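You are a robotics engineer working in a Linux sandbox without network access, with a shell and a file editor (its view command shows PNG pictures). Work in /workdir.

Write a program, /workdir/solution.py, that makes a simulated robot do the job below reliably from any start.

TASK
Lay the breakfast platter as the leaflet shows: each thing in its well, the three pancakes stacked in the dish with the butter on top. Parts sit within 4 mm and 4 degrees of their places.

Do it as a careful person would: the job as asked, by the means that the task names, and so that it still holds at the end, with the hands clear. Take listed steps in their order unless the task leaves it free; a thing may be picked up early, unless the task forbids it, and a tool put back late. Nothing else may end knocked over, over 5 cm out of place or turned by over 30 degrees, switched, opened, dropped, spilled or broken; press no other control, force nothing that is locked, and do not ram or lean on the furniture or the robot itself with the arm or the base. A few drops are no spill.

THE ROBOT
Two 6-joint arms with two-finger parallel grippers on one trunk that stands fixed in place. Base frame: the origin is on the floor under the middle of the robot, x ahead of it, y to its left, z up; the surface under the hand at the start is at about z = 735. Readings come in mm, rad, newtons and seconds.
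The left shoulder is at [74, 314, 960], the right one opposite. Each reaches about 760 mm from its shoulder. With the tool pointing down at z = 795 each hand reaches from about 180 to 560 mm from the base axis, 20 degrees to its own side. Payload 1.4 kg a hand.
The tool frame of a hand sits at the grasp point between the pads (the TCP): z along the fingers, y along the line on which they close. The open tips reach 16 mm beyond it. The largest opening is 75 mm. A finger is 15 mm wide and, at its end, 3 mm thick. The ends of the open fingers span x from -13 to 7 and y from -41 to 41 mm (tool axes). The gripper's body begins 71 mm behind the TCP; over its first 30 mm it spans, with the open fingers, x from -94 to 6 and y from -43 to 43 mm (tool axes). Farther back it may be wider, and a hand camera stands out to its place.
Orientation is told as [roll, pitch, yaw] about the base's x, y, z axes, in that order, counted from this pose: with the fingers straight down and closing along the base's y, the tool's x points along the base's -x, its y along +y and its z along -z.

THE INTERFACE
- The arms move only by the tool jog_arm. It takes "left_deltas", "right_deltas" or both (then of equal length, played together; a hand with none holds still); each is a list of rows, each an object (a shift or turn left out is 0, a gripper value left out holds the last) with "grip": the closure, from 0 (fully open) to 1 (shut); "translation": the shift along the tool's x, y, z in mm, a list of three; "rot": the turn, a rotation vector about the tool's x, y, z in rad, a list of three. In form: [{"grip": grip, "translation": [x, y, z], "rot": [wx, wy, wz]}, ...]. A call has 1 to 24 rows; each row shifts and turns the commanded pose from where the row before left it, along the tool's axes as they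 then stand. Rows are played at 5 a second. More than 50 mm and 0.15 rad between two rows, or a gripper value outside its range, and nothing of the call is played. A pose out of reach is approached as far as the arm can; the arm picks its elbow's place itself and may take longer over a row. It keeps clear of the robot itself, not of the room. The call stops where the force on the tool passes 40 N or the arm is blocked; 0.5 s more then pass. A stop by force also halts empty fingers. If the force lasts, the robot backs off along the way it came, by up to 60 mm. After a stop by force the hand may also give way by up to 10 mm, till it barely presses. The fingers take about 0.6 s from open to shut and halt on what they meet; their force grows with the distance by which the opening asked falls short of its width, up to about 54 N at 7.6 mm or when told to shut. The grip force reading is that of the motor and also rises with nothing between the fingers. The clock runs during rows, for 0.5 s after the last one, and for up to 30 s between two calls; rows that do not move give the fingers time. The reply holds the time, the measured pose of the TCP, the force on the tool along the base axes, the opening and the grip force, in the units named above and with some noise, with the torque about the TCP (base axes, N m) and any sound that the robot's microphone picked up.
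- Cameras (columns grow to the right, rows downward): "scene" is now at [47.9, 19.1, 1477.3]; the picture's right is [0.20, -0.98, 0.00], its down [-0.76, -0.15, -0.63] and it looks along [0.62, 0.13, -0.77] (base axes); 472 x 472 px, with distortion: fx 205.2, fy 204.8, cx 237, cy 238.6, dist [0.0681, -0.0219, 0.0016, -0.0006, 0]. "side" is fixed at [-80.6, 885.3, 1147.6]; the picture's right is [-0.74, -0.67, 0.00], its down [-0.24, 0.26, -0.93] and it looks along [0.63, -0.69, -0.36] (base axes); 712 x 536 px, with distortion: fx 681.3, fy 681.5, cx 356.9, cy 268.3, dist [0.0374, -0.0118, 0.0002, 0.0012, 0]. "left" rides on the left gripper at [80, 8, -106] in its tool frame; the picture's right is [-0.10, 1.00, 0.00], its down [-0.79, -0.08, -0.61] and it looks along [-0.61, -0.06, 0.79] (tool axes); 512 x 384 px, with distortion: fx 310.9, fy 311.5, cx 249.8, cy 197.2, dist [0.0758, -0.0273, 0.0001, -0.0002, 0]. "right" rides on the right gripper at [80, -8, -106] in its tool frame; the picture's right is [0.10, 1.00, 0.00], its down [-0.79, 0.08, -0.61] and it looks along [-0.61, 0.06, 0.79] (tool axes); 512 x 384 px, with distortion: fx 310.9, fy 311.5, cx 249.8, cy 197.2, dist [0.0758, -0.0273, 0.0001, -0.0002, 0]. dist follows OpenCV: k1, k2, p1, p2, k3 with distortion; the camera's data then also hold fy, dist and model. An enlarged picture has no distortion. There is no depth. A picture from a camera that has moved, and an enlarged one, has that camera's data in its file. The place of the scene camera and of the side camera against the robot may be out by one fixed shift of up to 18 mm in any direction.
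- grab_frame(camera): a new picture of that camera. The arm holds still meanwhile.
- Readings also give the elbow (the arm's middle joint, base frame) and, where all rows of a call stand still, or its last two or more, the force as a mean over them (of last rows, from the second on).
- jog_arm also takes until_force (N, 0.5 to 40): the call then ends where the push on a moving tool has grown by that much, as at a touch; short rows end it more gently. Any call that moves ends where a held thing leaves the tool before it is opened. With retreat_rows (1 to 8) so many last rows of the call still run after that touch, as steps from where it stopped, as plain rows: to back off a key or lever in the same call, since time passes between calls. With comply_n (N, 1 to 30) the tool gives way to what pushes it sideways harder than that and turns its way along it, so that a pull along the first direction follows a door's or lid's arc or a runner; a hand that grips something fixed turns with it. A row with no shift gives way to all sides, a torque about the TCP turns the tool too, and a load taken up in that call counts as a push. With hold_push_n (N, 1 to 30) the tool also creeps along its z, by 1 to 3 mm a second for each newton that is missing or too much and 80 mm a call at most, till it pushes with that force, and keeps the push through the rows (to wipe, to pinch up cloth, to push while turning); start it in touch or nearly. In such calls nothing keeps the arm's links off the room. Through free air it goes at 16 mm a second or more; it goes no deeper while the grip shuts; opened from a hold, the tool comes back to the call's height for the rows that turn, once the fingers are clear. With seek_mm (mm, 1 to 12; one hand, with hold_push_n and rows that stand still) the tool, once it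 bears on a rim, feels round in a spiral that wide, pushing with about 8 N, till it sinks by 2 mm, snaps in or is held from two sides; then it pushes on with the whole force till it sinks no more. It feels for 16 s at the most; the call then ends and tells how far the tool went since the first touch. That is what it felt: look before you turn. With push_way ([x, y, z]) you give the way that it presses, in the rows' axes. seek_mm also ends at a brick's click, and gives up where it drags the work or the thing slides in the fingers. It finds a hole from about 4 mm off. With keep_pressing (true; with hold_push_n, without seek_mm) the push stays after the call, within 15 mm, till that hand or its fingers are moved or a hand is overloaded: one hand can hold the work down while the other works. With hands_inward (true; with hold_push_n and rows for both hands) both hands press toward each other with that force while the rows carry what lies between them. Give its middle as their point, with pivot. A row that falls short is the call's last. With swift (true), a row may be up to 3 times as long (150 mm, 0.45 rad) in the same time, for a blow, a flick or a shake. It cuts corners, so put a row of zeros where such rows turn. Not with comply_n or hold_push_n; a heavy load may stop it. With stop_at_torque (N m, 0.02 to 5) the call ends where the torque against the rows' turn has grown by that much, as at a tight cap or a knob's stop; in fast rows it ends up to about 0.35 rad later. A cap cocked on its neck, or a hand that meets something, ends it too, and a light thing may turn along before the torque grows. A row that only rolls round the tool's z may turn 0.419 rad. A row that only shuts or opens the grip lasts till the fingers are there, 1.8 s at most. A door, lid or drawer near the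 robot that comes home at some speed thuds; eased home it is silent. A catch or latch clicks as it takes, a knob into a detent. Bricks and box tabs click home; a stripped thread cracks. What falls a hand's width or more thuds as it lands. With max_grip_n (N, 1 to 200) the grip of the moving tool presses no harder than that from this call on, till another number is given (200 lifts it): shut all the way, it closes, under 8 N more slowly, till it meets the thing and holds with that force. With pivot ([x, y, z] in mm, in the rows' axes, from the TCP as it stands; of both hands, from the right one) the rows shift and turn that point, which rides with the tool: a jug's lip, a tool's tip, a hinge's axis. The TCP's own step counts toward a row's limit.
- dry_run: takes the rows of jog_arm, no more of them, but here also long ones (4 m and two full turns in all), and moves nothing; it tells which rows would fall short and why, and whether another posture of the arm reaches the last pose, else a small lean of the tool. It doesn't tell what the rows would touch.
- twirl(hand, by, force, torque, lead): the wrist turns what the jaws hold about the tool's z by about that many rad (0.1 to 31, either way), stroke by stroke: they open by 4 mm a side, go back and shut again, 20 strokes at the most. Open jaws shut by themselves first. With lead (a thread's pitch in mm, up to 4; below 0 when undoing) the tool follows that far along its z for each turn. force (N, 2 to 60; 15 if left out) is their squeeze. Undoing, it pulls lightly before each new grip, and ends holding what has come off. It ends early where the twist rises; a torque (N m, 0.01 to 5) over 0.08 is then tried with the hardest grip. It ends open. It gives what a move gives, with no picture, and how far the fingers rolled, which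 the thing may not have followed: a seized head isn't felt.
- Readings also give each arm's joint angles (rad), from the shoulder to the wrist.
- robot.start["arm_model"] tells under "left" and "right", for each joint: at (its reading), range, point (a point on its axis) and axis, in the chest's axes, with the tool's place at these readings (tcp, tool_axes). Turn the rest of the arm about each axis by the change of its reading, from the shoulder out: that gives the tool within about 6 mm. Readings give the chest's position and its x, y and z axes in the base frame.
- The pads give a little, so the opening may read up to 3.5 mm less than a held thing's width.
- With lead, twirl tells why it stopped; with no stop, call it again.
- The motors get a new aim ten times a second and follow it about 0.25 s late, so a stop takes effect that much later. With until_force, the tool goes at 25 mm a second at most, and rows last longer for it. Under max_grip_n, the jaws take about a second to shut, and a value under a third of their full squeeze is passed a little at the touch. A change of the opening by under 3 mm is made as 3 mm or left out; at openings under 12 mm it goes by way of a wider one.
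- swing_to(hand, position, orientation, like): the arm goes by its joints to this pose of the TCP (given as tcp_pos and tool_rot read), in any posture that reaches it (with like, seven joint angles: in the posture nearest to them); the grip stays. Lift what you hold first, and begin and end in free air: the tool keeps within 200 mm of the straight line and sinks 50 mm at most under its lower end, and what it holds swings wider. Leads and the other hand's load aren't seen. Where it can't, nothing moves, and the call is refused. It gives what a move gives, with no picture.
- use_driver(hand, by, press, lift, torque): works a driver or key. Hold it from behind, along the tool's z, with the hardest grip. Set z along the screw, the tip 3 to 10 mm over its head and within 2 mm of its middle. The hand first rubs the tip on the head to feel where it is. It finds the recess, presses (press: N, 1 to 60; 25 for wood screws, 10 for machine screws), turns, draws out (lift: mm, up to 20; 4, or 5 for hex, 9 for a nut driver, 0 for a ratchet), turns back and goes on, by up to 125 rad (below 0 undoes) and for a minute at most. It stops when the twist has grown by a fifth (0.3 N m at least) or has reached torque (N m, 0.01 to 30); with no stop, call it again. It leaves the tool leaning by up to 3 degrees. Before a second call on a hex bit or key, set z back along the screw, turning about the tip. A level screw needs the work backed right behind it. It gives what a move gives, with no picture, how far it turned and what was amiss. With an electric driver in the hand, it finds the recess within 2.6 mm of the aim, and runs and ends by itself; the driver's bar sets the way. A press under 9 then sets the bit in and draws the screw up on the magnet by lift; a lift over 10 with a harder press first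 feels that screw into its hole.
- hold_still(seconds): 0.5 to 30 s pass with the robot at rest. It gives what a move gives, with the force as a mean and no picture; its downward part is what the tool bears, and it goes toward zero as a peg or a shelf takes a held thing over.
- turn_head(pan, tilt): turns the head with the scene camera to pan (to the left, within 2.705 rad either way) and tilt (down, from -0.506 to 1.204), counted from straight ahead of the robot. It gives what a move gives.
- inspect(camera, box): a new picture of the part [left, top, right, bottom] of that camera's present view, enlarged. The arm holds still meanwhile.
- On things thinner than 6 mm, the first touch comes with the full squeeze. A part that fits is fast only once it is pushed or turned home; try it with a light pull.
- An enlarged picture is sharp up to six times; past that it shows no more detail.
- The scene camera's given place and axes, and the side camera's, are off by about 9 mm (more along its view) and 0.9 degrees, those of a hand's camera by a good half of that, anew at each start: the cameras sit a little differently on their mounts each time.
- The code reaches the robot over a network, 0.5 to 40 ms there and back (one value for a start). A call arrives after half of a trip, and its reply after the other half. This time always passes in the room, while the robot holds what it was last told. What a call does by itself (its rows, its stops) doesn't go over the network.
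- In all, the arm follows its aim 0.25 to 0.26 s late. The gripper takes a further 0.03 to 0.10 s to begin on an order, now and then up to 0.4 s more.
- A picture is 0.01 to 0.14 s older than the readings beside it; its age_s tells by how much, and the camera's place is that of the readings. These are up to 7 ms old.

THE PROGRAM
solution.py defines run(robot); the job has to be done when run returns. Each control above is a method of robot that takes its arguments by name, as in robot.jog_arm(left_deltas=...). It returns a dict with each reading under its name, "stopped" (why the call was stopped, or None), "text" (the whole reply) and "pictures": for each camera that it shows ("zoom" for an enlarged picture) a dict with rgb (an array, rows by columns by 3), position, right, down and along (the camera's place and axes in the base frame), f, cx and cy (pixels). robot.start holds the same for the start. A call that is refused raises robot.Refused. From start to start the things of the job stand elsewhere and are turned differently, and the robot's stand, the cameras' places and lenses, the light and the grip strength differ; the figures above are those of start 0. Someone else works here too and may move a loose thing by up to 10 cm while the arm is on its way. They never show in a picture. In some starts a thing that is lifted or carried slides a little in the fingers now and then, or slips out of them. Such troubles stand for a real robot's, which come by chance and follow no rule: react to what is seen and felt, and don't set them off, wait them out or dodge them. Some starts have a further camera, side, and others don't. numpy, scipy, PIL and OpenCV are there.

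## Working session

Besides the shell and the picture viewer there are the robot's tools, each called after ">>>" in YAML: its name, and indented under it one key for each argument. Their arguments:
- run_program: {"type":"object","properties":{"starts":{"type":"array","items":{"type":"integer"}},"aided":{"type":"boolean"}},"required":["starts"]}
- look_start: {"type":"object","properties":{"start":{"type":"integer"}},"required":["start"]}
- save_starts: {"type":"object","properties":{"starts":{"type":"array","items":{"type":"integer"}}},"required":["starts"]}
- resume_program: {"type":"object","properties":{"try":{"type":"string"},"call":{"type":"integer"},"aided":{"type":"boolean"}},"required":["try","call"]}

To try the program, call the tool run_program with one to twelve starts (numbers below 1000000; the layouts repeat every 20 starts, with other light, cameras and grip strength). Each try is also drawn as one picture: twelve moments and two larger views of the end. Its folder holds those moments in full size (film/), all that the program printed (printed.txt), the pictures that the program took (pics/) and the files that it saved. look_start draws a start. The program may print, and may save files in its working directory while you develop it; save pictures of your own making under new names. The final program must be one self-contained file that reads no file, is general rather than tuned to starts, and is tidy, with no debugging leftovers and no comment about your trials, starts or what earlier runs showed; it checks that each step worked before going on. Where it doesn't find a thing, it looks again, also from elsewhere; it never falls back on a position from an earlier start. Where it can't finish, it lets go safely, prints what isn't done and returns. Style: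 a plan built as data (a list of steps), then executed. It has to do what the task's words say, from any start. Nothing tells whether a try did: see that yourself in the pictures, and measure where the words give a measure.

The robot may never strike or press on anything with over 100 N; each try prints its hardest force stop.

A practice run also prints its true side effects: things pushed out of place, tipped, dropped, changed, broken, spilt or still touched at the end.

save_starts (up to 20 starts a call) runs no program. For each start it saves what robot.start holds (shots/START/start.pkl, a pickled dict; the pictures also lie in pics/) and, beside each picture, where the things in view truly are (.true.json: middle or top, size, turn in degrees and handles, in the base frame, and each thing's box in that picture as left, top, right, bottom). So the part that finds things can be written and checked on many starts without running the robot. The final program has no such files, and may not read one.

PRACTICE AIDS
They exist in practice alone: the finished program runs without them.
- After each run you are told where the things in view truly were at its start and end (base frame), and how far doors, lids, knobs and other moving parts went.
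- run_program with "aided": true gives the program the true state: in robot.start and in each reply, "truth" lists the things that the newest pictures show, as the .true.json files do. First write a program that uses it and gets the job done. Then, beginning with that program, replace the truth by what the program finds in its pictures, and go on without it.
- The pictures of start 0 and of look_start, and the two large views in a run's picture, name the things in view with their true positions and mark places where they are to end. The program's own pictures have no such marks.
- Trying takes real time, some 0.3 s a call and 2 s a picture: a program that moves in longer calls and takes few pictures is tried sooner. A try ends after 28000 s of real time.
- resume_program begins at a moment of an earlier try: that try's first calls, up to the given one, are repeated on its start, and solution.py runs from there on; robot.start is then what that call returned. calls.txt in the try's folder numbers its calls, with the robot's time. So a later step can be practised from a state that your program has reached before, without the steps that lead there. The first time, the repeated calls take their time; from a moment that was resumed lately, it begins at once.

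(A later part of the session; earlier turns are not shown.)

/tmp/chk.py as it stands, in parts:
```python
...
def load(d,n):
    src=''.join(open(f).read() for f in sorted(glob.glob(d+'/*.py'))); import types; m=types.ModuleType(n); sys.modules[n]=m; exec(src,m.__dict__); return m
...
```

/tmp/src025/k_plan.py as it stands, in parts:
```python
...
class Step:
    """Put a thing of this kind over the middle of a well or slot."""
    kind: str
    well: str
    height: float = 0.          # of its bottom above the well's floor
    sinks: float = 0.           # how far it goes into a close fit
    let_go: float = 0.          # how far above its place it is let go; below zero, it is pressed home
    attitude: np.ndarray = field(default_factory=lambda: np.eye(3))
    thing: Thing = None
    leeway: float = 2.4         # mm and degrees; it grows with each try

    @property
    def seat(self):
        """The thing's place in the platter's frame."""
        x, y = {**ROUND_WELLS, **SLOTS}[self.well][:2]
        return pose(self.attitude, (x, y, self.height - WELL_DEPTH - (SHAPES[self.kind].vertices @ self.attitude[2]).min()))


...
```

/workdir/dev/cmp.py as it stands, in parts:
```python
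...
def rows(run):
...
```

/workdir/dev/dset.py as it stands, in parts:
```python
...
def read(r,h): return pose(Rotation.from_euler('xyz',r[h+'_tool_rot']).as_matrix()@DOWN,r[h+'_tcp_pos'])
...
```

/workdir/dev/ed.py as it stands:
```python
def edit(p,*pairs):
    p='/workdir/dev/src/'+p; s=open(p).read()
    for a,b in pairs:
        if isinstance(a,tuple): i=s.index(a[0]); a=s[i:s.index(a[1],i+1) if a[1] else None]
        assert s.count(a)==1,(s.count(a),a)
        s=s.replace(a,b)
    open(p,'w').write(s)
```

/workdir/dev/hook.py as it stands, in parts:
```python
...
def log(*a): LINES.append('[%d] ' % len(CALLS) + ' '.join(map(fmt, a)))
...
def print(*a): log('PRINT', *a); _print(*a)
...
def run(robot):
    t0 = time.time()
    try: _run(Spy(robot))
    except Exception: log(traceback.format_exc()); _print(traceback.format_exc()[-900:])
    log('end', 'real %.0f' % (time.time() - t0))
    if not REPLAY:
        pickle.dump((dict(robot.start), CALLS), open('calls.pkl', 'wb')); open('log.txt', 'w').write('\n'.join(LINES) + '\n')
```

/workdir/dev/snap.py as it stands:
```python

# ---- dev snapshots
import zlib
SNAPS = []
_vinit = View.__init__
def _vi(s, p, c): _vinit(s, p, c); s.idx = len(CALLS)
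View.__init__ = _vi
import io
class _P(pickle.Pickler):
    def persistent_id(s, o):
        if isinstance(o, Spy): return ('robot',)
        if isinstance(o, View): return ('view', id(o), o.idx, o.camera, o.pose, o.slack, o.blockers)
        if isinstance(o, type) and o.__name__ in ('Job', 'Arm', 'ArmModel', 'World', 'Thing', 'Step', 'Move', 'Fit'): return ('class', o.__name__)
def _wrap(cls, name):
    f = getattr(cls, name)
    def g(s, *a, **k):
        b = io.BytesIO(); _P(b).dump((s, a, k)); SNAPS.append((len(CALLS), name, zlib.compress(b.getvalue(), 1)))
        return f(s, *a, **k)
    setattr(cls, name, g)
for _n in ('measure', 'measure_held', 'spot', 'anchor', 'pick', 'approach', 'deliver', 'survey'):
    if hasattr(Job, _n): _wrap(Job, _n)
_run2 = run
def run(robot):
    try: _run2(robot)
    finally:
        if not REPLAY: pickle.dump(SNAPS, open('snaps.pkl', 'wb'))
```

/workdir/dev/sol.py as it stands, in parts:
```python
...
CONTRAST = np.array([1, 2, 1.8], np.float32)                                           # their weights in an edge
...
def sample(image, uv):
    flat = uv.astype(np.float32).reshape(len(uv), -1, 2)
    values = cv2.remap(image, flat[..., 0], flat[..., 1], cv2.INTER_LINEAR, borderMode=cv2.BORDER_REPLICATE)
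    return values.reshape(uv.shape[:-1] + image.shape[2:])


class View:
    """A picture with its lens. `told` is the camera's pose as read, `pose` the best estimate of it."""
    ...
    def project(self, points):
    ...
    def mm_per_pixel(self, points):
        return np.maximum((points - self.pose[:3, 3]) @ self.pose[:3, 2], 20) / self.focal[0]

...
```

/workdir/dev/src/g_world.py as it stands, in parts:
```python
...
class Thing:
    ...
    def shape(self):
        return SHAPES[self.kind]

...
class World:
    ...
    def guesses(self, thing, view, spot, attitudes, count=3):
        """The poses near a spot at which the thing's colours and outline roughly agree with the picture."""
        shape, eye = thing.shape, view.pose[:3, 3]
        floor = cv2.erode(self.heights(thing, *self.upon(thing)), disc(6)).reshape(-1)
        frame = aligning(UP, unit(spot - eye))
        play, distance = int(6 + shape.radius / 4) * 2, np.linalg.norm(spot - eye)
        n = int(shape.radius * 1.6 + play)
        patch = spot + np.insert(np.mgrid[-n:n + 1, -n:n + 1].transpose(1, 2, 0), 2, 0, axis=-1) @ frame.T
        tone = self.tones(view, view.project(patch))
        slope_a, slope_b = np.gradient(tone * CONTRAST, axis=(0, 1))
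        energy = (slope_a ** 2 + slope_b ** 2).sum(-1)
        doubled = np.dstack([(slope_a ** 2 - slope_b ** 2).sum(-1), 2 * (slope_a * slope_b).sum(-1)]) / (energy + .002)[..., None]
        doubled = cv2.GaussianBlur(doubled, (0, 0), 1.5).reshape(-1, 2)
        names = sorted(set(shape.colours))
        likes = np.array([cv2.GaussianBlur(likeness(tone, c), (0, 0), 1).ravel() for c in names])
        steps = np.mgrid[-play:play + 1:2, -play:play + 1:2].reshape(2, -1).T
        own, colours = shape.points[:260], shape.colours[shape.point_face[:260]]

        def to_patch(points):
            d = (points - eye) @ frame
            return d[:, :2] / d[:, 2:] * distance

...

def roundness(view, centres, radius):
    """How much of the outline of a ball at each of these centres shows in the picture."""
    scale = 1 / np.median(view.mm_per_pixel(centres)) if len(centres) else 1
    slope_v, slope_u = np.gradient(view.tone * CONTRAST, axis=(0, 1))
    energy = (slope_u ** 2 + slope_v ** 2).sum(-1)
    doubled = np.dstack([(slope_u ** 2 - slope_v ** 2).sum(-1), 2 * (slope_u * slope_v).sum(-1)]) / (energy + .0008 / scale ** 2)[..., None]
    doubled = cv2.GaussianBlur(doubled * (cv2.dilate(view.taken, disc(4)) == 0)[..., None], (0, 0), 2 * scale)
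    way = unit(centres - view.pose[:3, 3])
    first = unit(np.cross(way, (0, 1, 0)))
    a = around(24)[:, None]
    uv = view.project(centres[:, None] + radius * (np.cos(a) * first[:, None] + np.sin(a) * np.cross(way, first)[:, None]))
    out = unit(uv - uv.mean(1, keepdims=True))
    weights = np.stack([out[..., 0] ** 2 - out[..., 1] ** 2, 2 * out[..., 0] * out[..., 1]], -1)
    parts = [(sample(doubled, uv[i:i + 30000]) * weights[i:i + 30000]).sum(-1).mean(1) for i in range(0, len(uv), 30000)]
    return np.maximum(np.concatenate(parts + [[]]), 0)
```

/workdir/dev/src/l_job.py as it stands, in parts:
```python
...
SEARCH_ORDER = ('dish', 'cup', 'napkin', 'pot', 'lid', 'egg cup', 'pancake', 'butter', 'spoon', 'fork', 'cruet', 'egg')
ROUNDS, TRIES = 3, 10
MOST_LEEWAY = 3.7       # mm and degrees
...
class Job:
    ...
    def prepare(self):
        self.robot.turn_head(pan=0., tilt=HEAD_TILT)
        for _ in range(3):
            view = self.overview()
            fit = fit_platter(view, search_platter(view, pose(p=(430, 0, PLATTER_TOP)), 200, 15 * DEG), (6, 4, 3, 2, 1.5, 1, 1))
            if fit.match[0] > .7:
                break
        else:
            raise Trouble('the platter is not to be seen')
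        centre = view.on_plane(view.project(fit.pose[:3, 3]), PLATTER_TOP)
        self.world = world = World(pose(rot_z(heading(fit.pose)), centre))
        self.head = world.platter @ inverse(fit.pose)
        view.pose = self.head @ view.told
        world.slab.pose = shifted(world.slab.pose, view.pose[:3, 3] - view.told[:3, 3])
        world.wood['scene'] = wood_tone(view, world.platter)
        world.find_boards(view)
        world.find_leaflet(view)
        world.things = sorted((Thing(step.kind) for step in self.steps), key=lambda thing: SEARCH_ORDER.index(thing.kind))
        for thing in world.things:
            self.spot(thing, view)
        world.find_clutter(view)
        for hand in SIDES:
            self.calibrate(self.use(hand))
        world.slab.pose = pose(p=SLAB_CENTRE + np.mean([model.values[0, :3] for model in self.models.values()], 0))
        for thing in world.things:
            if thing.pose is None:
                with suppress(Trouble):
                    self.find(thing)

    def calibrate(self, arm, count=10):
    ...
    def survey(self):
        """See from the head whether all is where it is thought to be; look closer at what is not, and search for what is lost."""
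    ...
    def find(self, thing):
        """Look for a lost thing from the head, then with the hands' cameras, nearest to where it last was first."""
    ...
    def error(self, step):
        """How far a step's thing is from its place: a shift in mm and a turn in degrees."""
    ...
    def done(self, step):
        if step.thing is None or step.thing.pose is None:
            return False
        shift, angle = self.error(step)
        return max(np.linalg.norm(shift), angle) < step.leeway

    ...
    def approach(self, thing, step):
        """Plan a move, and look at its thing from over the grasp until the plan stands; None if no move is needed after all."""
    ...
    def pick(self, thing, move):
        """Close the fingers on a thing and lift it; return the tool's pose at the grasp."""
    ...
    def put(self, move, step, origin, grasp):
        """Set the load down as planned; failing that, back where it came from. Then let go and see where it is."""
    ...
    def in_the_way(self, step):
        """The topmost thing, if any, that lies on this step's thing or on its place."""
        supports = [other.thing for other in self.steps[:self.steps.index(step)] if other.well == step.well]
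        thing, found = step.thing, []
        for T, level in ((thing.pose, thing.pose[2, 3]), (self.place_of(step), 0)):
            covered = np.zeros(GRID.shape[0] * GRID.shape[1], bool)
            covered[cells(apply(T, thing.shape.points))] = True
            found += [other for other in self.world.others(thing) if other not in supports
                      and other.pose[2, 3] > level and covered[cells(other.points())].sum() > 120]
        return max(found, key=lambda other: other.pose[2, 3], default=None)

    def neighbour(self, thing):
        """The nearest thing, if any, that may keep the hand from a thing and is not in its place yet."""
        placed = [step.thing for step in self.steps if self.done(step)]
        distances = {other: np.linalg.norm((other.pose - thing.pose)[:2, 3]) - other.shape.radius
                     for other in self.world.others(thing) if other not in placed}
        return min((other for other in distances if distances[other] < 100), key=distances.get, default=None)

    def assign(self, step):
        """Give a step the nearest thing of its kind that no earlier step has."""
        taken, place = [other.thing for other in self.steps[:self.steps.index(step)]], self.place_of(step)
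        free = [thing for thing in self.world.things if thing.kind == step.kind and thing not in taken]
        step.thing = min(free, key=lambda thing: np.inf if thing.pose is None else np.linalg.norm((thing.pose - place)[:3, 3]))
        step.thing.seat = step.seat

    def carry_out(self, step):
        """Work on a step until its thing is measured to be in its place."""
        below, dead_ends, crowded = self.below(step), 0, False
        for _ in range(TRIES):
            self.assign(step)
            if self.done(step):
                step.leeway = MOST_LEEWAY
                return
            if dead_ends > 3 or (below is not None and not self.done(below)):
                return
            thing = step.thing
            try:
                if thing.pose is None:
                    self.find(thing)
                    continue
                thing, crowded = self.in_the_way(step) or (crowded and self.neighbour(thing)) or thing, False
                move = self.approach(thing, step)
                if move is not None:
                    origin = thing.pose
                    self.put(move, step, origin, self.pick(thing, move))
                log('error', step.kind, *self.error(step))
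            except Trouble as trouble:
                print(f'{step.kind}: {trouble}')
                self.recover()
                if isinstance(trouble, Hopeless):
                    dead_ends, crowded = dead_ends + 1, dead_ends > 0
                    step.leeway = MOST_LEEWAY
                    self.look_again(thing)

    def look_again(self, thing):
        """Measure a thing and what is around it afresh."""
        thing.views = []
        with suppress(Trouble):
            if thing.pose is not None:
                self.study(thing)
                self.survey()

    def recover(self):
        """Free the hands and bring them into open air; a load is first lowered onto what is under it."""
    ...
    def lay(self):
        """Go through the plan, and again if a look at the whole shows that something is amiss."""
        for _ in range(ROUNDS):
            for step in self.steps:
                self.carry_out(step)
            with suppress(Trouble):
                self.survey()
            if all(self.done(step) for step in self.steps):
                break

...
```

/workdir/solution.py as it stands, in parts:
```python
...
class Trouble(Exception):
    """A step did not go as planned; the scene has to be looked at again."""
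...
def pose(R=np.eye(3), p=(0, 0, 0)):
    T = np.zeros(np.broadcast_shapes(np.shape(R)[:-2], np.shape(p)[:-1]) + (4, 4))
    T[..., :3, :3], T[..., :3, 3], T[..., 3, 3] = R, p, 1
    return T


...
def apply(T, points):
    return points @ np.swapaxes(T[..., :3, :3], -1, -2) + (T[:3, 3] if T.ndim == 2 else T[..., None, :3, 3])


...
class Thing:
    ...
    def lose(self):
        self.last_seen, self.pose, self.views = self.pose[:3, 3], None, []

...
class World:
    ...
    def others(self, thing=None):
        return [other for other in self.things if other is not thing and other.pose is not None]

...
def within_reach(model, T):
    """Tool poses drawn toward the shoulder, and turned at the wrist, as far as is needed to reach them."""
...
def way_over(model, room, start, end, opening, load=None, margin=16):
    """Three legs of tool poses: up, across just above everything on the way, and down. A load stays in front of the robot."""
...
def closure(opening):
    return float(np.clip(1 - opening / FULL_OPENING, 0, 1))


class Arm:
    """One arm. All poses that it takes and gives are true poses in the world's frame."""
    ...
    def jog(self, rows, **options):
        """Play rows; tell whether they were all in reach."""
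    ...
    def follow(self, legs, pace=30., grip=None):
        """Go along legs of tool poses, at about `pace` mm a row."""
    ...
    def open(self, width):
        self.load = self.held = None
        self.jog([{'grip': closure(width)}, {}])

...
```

```bash
cd /workdir/dev; cat src/e_platter.py; sed -n 1,30p src/a_geometry.py
```

```text
# ---------------------------------------------------------------- the platter

TABLE, BOARD_TOP, PLATTER_TOP, WELL_DEPTH = 735., 743., 750., 5.
PLATTER_HALF, BOARD_HALF = np.array([115., 180.]), np.array([165., 120.])
ROUND_WELLS = {'dish': (-40, 0, 56), 'pot': (74, 40, 24), 'cruet': (74, -42, 22),
               'egg cup': (62, -135, 21), 'cup': (-62, -140, 25)}                                  # x, y, radius
SLOTS = {'napkin': (-20, 146, 67, 14), 'fork': (-28, 93, 78, 11.5), 'spoon': (-28, -88, 78, 11.5)}  # x, y, half sizes


def rectangle_edges(x, y, a, b, corner, step=7):
    """Points along a rectangle's sides, and the outward normals there."""
    u, v = (np.linspace(corner - half, half - corner, max(3, int(2 * (half - corner) / step))) for half in (a, b))
    rows = [(x + t, y + s * b, 0, s) for t in u for s in (-1, 1)] + [(x + s * a, y + t, s, 0) for t in v for s in (-1, 1)]
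    return np.array(rows, float)


def platter_edges():
    """The edges of the platter's top, and the direction of the darker side of each."""
    rows = [rectangle_edges(0, 0, *PLATTER_HALF, 22, 10)]
    rows += [rectangle_edges(*slot, 4) * (1, 1, -1, -1) for slot in SLOTS.values()]
    for x, y, r in ROUND_WELLS.values():
        a = around(int(r * 1.2))
        rows.append(np.c_[x + r * np.cos(a), y + r * np.sin(a), -np.cos(a), -np.sin(a)])
    rows = np.vstack(rows)
    return np.insert(rows[:, :2], 2, 0, axis=1), np.insert(rows[:, 2:], 2, 0, axis=1)


def rims():
    """The outlines of the wells and slots, as closed lines."""
    circle = rot_z(around(40))[..., 0]
    square = np.vstack([np.linspace((1, 1, 0), (-1, 1, 0), 8, False) @ rot_z(a).T for a in around(4)])
    return ([(x, y, 0) + r * circle for x, y, r in ROUND_WELLS.values()]
            + [(x, y, 0) + (a, b, 0) * square for x, y, a, b in SLOTS.values()])


PLATTER_EDGES, RIMS = platter_edges(), rims()


def wooden(tone):
    return (tone[..., 1] > -.14) & (tone[..., 2] > .24)


def plan_view(view, image, z, centre, half, step):
    """The picture laid out on a level plane: rows along x, columns along y. Also tells which cells it covers."""
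    x, y = (c + np.arange(-h, h + 1e-6, step) for c, h in zip(centre, half))
    points = np.stack(np.broadcast_arrays(x[:, None], y, z), -1)
    uv = view.project(points)
    return sample(image, uv), view.contains(uv), points


def search_platter(view, guess, spread, twist):
    """The level pose, within `spread` mm and `twist` rad of the guess, at which the platter's edges show best."""
    step, size = 2., 230
    tone, covered, _ = plan_view(view, view.tone, guess[2, 3], guess[:2, 3], (size + spread,) * 2, step)
    usable = cv2.erode((wooden(tone) & covered).astype(np.uint8), np.ones((3, 3)))
    slope = np.stack(np.gradient(tone[..., 0]), -1) * usable[..., None]
    steep = np.linalg.norm(slope, axis=-1, keepdims=True)
    slope = cv2.GaussianBlur(slope * np.clip((steep - .015) / .04, 0, 1) / (steep + 1e-6), (0, 0), 1.3)
    best = (-np.inf,)
    for yaw in heading(guess) + np.arange(-twist, twist + 1e-6, 1.5 * DEG):
        points, darker = (p @ rot_z(yaw).T for p in PLATTER_EDGES)
        cells = np.round((points[:, :2] + size) / step).astype(int)
        template = np.zeros((int(2 * size / step) + 1,) * 2 + (2,), np.float32)
        template[cells[:, 0], cells[:, 1]] = -darker[:, :2]
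        _, score, _, (j, i) = cv2.minMaxLoc(cv2.matchTemplate(slope.astype(np.float32), template, cv2.TM_CCORR))
        if score > best[0]:
            best = (score, pose(rot_z(yaw), guess[:3, 3] + (i * step - spread, j * step - spread, 0)))
    return best[1]


def fit_platter(view, T, reaches, hiding=(), prior=None):
    def edges_of(T, view):
        points, darker = apply(T, PLATTER_EDGES[0]), PLATTER_EDGES[1] @ T[:3, :3].T
        seen = view.sees(points, hiding)
        for side in (-2.5, 2.5):
            seen &= wooden(sample(view.tone, view.project(points + side * darker)))
        return points[seen], np.cross(T[:3, 2], darker[seen]), np.tile(LIGHTER, (seen.sum(), 1)), seen.mean()
    return fit_edges(T, [view], edges_of, reaches, prior)


def mosaic(tiles):
    """One large view from enlarged pictures that were all taken from the same place."""
    first = tiles[0]
    R = aligning(first.told[:3, 2], unit(sum(tile.rays(tile.size / 2) for tile in tiles))) @ first.told[:3, :3]
    corners = np.vstack([tile.rays(np.array([(0, 0), (1, 0), (0, 1), (1, 1)]) * tile.size) for tile in tiles]) @ R
    focal = min(tile.focal[0] for tile in tiles)
    corners = corners[:, :2] / corners[:, 2:] * focal
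    low, size = corners.min(0), np.ptp(corners, axis=0).astype(int)
    grid = np.dstack(np.meshgrid(np.arange(size[0]) + low[0], np.arange(size[1]) + low[1], [focal]))
    points = (first.told[:3, 3] + grid @ R.T).astype(np.float32)
    total, weight = np.zeros(grid.shape, np.float32), np.full(grid.shape[:2] + (1,), 1e-6, np.float32)
    for tile in tiles:
        uv = tile.project(points)
        inside = np.clip(np.minimum(uv, tile.size - 1 - uv).min(-1, keepdims=True), 0, 20)
        total, weight = total + inside * sample(tile.rgb, uv), weight + inside
    return View(dict(rgb=total / weight, f=focal, cx=-low[0], cy=-low[1], position=first.told[:3, 3],
                     right=R[:, 0], down=R[:, 1], along=R[:, 2]), first.camera)

"""Lay the breakfast platter as its leaflet shows.

The platter serves as a calibration target for the head camera and for both arms. Each thing is
found by its colour, measured by fitting its outline, carried (by way of a resting place where one
grasp cannot do it), set down, and measured again. Lengths are in mm, angles in rad.
"""
import copy
from contextlib import suppress
from dataclasses import dataclass, field, replace
from functools import partial
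from itertools import product

import cv2
import numpy as np
from scipy.spatial.transform import Rotation

# ---------------------------------------------------------------- geometry

UP = np.array([0., 0., 1.])
DOWN = np.diag([-1., 1., -1.])      # tool axes with the fingers pointing down
DEG = np.pi / 180


class Trouble(Exception):
    """A step did not go as planned; the scene has to be looked at again."""


class Hopeless(Trouble):
    """Trying again at once would not help."""
```

```bash
cd /workdir/dev; python - <<'E'
from ed import edit
edit('e_platter.py',(("    grid = np.dstack(np.meshgrid(np.arange(size[0])",None),'''
    def strip(rows):
        points = first.told[:3, 3] + np.dstack(np.meshgrid(np.arange(size[0]) + low[0], rows + low[1], [focal])) @ R.T
        total, weight = 0, 1e-6
        for tile in tiles:
            uv = tile.project(points)
            inside = np.clip(np.minimum(uv, tile.size - 1 - uv).min(-1, keepdims=True), 0, 20)
            total, weight = total + inside * sample(tile.rgb, uv), weight + inside
        return (total / weight).astype(np.float32)
    rgb = np.vstack([strip(rows) for rows in np.array_split(np.arange(size[1]), 12)])
    return View(dict(rgb=rgb, f=focal, cx=-low[0], cy=-low[1], position=first.told[:3, 3],
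                     right=R[:, 0], down=R[:, 1], along=R[:, 2]), first.camera)
'''))
edit('g_world.py',(("    scale = 1 / np.median(view.mm_per_pixel(centres))","    doubled = cv2.GaussianBlur(doubled * (cv2"),'''    scale = float(1 / np.median(view.mm_per_pixel(centres))) if len(centres) else 1.
    doubled = edge_directions(view.tone, .0008 / scale ** 2)
'''),
("\n\ndef roundness(",'''

def edge_directions(tone, noise):
    """The direction of the tone's slope in each pixel as a vector at twice its angle, of length up to 1 on a clear edge."""
    aa = ab = bb = 0
    for channel, weight in enumerate(CONTRAST):
        a, b = np.gradient(tone[..., channel] * weight)
        aa, ab, bb = aa + a * a, ab + a * b, bb + b * b
    return np.dstack([aa - bb, 2 * ab]) / (aa + bb + noise)[..., None]


def roundness('''),
("weights = np.stack([out[..., 0] ** 2 - out[..., 1] ** 2, 2","weights = np.stack([out[..., 1] ** 2 - out[..., 0] ** 2, 2"),
(("        slope_a, slope_b = np.gradient(tone * CONTRAST","        names = sorted(set(shape.colours))"),"        doubled = cv2.GaussianBlur(edge_directions(tone, .002), (0, 0), 1.5).reshape(-1, 2)\n"))
E
sed -n '/^def edge_directions/,$p' src/g_world.py; sed -i 's/i,get=states(run,.measure.).*//' mem1.py; bash build.sh hook.py snap.py; python mem1.py | head -n 13; cat ed.py
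```

```text
def edge_directions(tone, noise):
    """The direction of the tone's slope in each pixel as a vector at twice its angle, of length up to 1 on a clear edge."""
    aa = ab = bb = 0
    for channel, weight in enumerate(CONTRAST):
        a, b = np.gradient(tone[..., channel] * weight)
        aa, ab, bb = aa + a * a, ab + a * b, bb + b * b
    return np.dstack([aa - bb, 2 * ab]) / (aa + bb + noise)[..., None]


def roundness(view, centres, radius):
    """How much of the outline of a ball at each of these centres shows in the picture."""
    scale = float(1 / np.median(view.mm_per_pixel(centres))) if len(centres) else 1.
    doubled = edge_directions(view.tone, .0008 / scale ** 2)
    doubled = cv2.GaussianBlur(doubled * (cv2.dilate(view.taken, disc(4)) == 0)[..., None], (0, 0), 2 * scale)
    way = unit(centres - view.pose[:3, 3])
    first = unit(np.cross(way, (0, 1, 0)))
    a = around(24)[:, None]
    uv = view.project(centres[:, None] + radius * (np.cos(a) * first[:, None] + np.sin(a) * np.cross(way, first)[:, None]))
    out = unit(uv - uv.mean(1, keepdims=True))
    weights = np.stack([out[..., 1] ** 2 - out[..., 0] ** 2, 2 * out[..., 0] * out[..., 1]], -1)
    parts = [(sample(doubled, uv[i:i + 30000]) * weights[i:i + 30000]).sum(-1).mean(1) for i in range(0, len(uv), 30000)]
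    return np.maximum(np.concatenate(parts + [[]]), 0)

bare 13
libs 78
sol 105 peak 107
data 186
state                  kept 29 peak 66 MB 0.6s
(746, 1395, 3) float32 float32 ['camera', 'rgb', 'focal', 'centre', 'lens', 'size', 'told', 'pose', 'slack', 'blockers', 'taken', 'tone', 'idx']
mosaic                 kept 25 peak 58 MB 0.5s
search_platter         kept 0 peak 18 MB 0.2s
boards                 kept 0 peak 48 MB 0.9s
clutter                kept 0 peak 47 MB 0.1s
spot dish              kept 1 peak 54 MB 0.4s
spot spoon             kept 0 peak 53 MB 5.0s
spot egg               kept 0 peak 93 MB 1.1s
def edit(p,*pairs):
    p='/workdir/dev/src/'+p; s=open(p).read()
    for a,b in pairs:
        if isinstance(a,tuple): i=s.index(a[0]); a=s[i:s.index(a[1],i+1) if a[1] else None]
        assert s.count(a)==1,(s.count(a),a)
        s=s.replace(a,b)
    open(p,'w').write(s)Traceback (most recent call last):
  File "/workdir/dev/mem1.py", line 21, in <module>
    seen.add(thing.kind); meas('plan '+thing.kind,lambda:plan_move(job.world,job.models,thing,job.goal(step)))
                          ~~~~^^^^^^^^^^^^^^^^^^^^^^^^^^^^^^^^^^^^^^^^^^^^^^^^^^^^^^^^^^^^^^^^^^^^^^^^^^^^^^^^
  File "/workdir/dev/mem1.py", line 10, in meas
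    tracemalloc.reset_peak(); a=tracemalloc.get_traced_memory()[0]; t=time.time(); r=f(); b,p=tracemalloc.get_traced_memory(); print('%-22s kept %.0f peak %.0f MB %.1fs'%(name,(b-a)/1e6,(p-a)/1e6,time.time()-t),flush=True); return r
                                                                                                                               ~~~~~^^^^^^^^^^^^^^^^^^^^^^^^^^^^^^^^^^^^^^^^^^^^^^^^^^^^^^^^^^^^^^^^^^^^^^^^^^^^^^^^^^^^^^^^^^
BrokenPipeError: [Errno 32] Broken pipe
Exception ignored on flushing sys.stdout:
BrokenPipeError: [Errno 32] Broken pipe
```

```bash
cd /workdir/dev; cat > drop.py <<'E'

# ---- dev: practise recovery by letting go of some loads in mid-carry
_travel = Arm.travel
_DROP = {}
def _dropping(s, T, room, opening=None, margin=16):
    if not _DROP:
        rng = np.random.default_rng(int(abs(s.robot.start['left_tcp_pos'][0] * 977 + s.robot.start['right_tcp_pos'][1] * 31)))
        kinds = ['dish', 'pancake', 'butter', 'egg cup', 'cruet', 'pot', 'egg', 'lid', 'cup', 'napkin', 'spoon', 'fork']
        _DROP.update({k: rng.uniform(.2, .8) for k in rng.permutation(kinds)[:4]}); _DROP['-'] = 0
    if s.load is not None and s.load.kind in _DROP:
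        k = int(25 * _DROP.pop(s.load.kind)); thing = s.load
        s.offset = np.eye(4)
        up, across, down = way_over(s.model, room, s.tool, within_reach(s.model, T), s.opening, apply(s.held, thing.shape.points[:200]), margin)
        play = Arm.play
        def late(arm, aims, grip=None):
            aims = list(aims); Arm.play = play; jog = arm.jog
            def opened(rows, **o):
                if len(rows) > 7 and arm.load is not None and left[0] <= len(rows) + 5:
                    rows[max(len(rows) - 7, 0)]['grip'] = closure(arm.opening + 12); arm.load = None
                left[0] -= len(rows)
                return jog(rows, **o)
            left = [len(aims)]; arm.jog = opened
            try: return play(arm, aims, grip)
            finally: del arm.jog
        Arm.play = late; held = s.held
        s.follow([up, across[:k + 3]], 28); Arm.play = play
        if s.load is not None: s.open(s.opening + 12)
        thing.pose = s.tool @ held; log('PRINT practice drop', thing.kind, thing.pose[:3, 3]); thing.lose(); s.load = s.held = None
        raise Trouble('practice drop')
    return _travel(s, T, room, opening, margin)
Arm.travel = _dropping
E
sed -i "s/log('end', 'real %.0f' % (time.time() - t0))/log('end', 'real %.0f' % (time.time() - t0), 'MB', __import__('resource').getrusage(0).ru_maxrss \/\/ 1024)/" hook.py; grep -n "'end'" hook.py; cat build.sh; bash build.sh hook.py snap.py drop.py; python -c "import ast;ast.parse(open('../solution.py').read());print('ok')"; timeout 400 python smoke.py 2>&1 | tail -n 3 | cut -c1-150
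```

```text
30:    log('end', 'real %.0f' % (time.time() - t0), 'MB', __import__('resource').getrusage(0).ru_maxrss // 1024)
#!/bin/bash
# usage: build.sh [extra.py]  -> dev/sol.py (library) and solution.py
cd /workdir/dev; cat src/*.py > sol.py; cat sol.py "$@" > ../solution.py
ok
  File "/workdir/dev/sol.py", line 1995, in measure
    raise Trouble(f'the {thing.kind} is not where it was')
sol.Trouble: the dish is not where it was
```

```bash
cd /workdir/dev; python - <<'E'
from ed import edit
edit('k_plan.py',("    leeway: float = 2.4         # mm and degrees; it grows with each try\n","    leeway: float = 2.4         # mm and degrees; it grows with each try\n    tries: int = 0              # how many are left\n    dead_ends: int = 0          # how often in a row no move was found\n"))
edit('l_job.py',
("ROUNDS, TRIES = 3, 10","ROUNDS, TRIES = 3, 14"),
(("    def carry_out(self, step):","    def look_again("),'''    def next_step(self):
        """The first step that is not done, or no longer, and that can be tried."""
        for step in self.steps:
            self.assign(step)
            below = self.below(step)
            if self.done(step):
                step.leeway = MOST_LEEWAY
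            elif step.tries > 0 and (below is None or self.done(below)):
                return step
        return None

    def work_on(self, step):
        """Search for a step's thing, clear the way for it, or move it toward its place."""
        thing = step.thing
        step.tries -= 1
        try:
            if thing.pose is None:
                self.find(thing)
                return
            thing = self.in_the_way(step) or (step.dead_ends > 1 and self.neighbour(thing)) or thing
            step.dead_ends = min(step.dead_ends, thing is step.thing)
            move = self.approach(thing, step)
            if move is not None:
                origin = thing.pose
                self.put(move, step, origin, self.pick(thing, move))
            log('error', step.kind, *self.error(step))
        except Trouble as trouble:
            print(f'{step.kind}: {trouble}')
            self.recover()
            if isinstance(trouble, Hopeless):
                step.tries, step.dead_ends, step.leeway = step.tries - 2, step.dead_ends + 1, MOST_LEEWAY
                self.look_again(thing)

'''),
(("            for step in self.steps:\n                self.carry_out(step)","            with suppress(Trouble):\n                self.survey()\n            if all("),'''            for step in self.steps:
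                step.tries = TRIES
            for step in iter(self.next_step, None):
                self.work_on(step)
'''),
("            step.dead_ends = min(step.dead_ends, thing is step.thing)\n","            step.dead_ends = min(step.dead_ends, 1) if thing is step.thing else 0\n"),
('''            found += [other for other in self.world.others(thing) if other not in supports
''','''            found += [other for other in self.world.others(thing) if other not in earlier
'''),
("        supports = [other.thing for other in self.steps[:self.steps.index(step)] if other.well == step.well]\n","        earlier = [other.thing for other in self.steps[:self.steps.index(step)] if self.done(other)]\n"),
)
E
sed -n '/    def in_the_way/,/    def look_again/p' src/l_job.py | head -n 32; bash build.sh hook.py snap.py drop.py; python -c "import ast;ast.parse(open('../solution.py').read());print('ok')"; cp -r src /tmp/src026
```

```text
    def in_the_way(self, step):
        """The topmost thing, if any, that lies on this step's thing or on its place."""
        earlier = [other.thing for other in self.steps[:self.steps.index(step)] if self.done(other)]
        thing, found = step.thing, []
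        for T, level in ((thing.pose, thing.pose[2, 3]), (self.place_of(step), 0)):
            covered = np.zeros(GRID.shape[0] * GRID.shape[1], bool)
            covered[cells(apply(T, thing.shape.points))] = True
            found += [other for other in self.world.others(thing) if other not in earlier
                      and other.pose[2, 3] > level and covered[cells(other.points())].sum() > 120]
        return max(found, key=lambda other: other.pose[2, 3], default=None)

    def neighbour(self, thing):
        """The nearest thing, if any, that may keep the hand from a thing and is not in its place yet."""
        placed = [step.thing for step in self.steps if self.done(step)]
        distances = {other: np.linalg.norm((other.pose - thing.pose)[:2, 3]) - other.shape.radius
                     for other in self.world.others(thing) if other not in placed}
        return min((other for other in distances if distances[other] < 100), key=distances.get, default=None)

    def assign(self, step):
        """Give a step the nearest thing of its kind that no earlier step has."""
        taken, place = [other.thing for other in self.steps[:self.steps.index(step)]], self.place_of(step)
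        free = [thing for thing in self.world.things if thing.kind == step.kind and thing not in taken]
        step.thing = min(free, key=lambda thing: np.inf if thing.pose is None else np.linalg.norm((thing.pose - place)[:3, 3]))
        step.thing.seat = step.seat

    def next_step(self):
        """The first step that is not done, or no longer, and that can be tried."""
        for step in self.steps:
            self.assign(step)
            below = self.below(step)
            if self.done(step):
                step.leeway = MOST_LEEWAY
ok
```

```bash
cd /workdir/dev; python - <<'E'
from ed import edit
edit('l_job.py',("if self.done(other)]\n        thing, found","if other.well == step.well or self.done(other)]\n        thing, found"))
E
bash build.sh hook.py snap.py drop.py; python -c "import ast;ast.parse(open('../solution.py').read());print('ok')"; rm -rf /tmp/src026; cp -r src /tmp/src026
```

```text
ok
```

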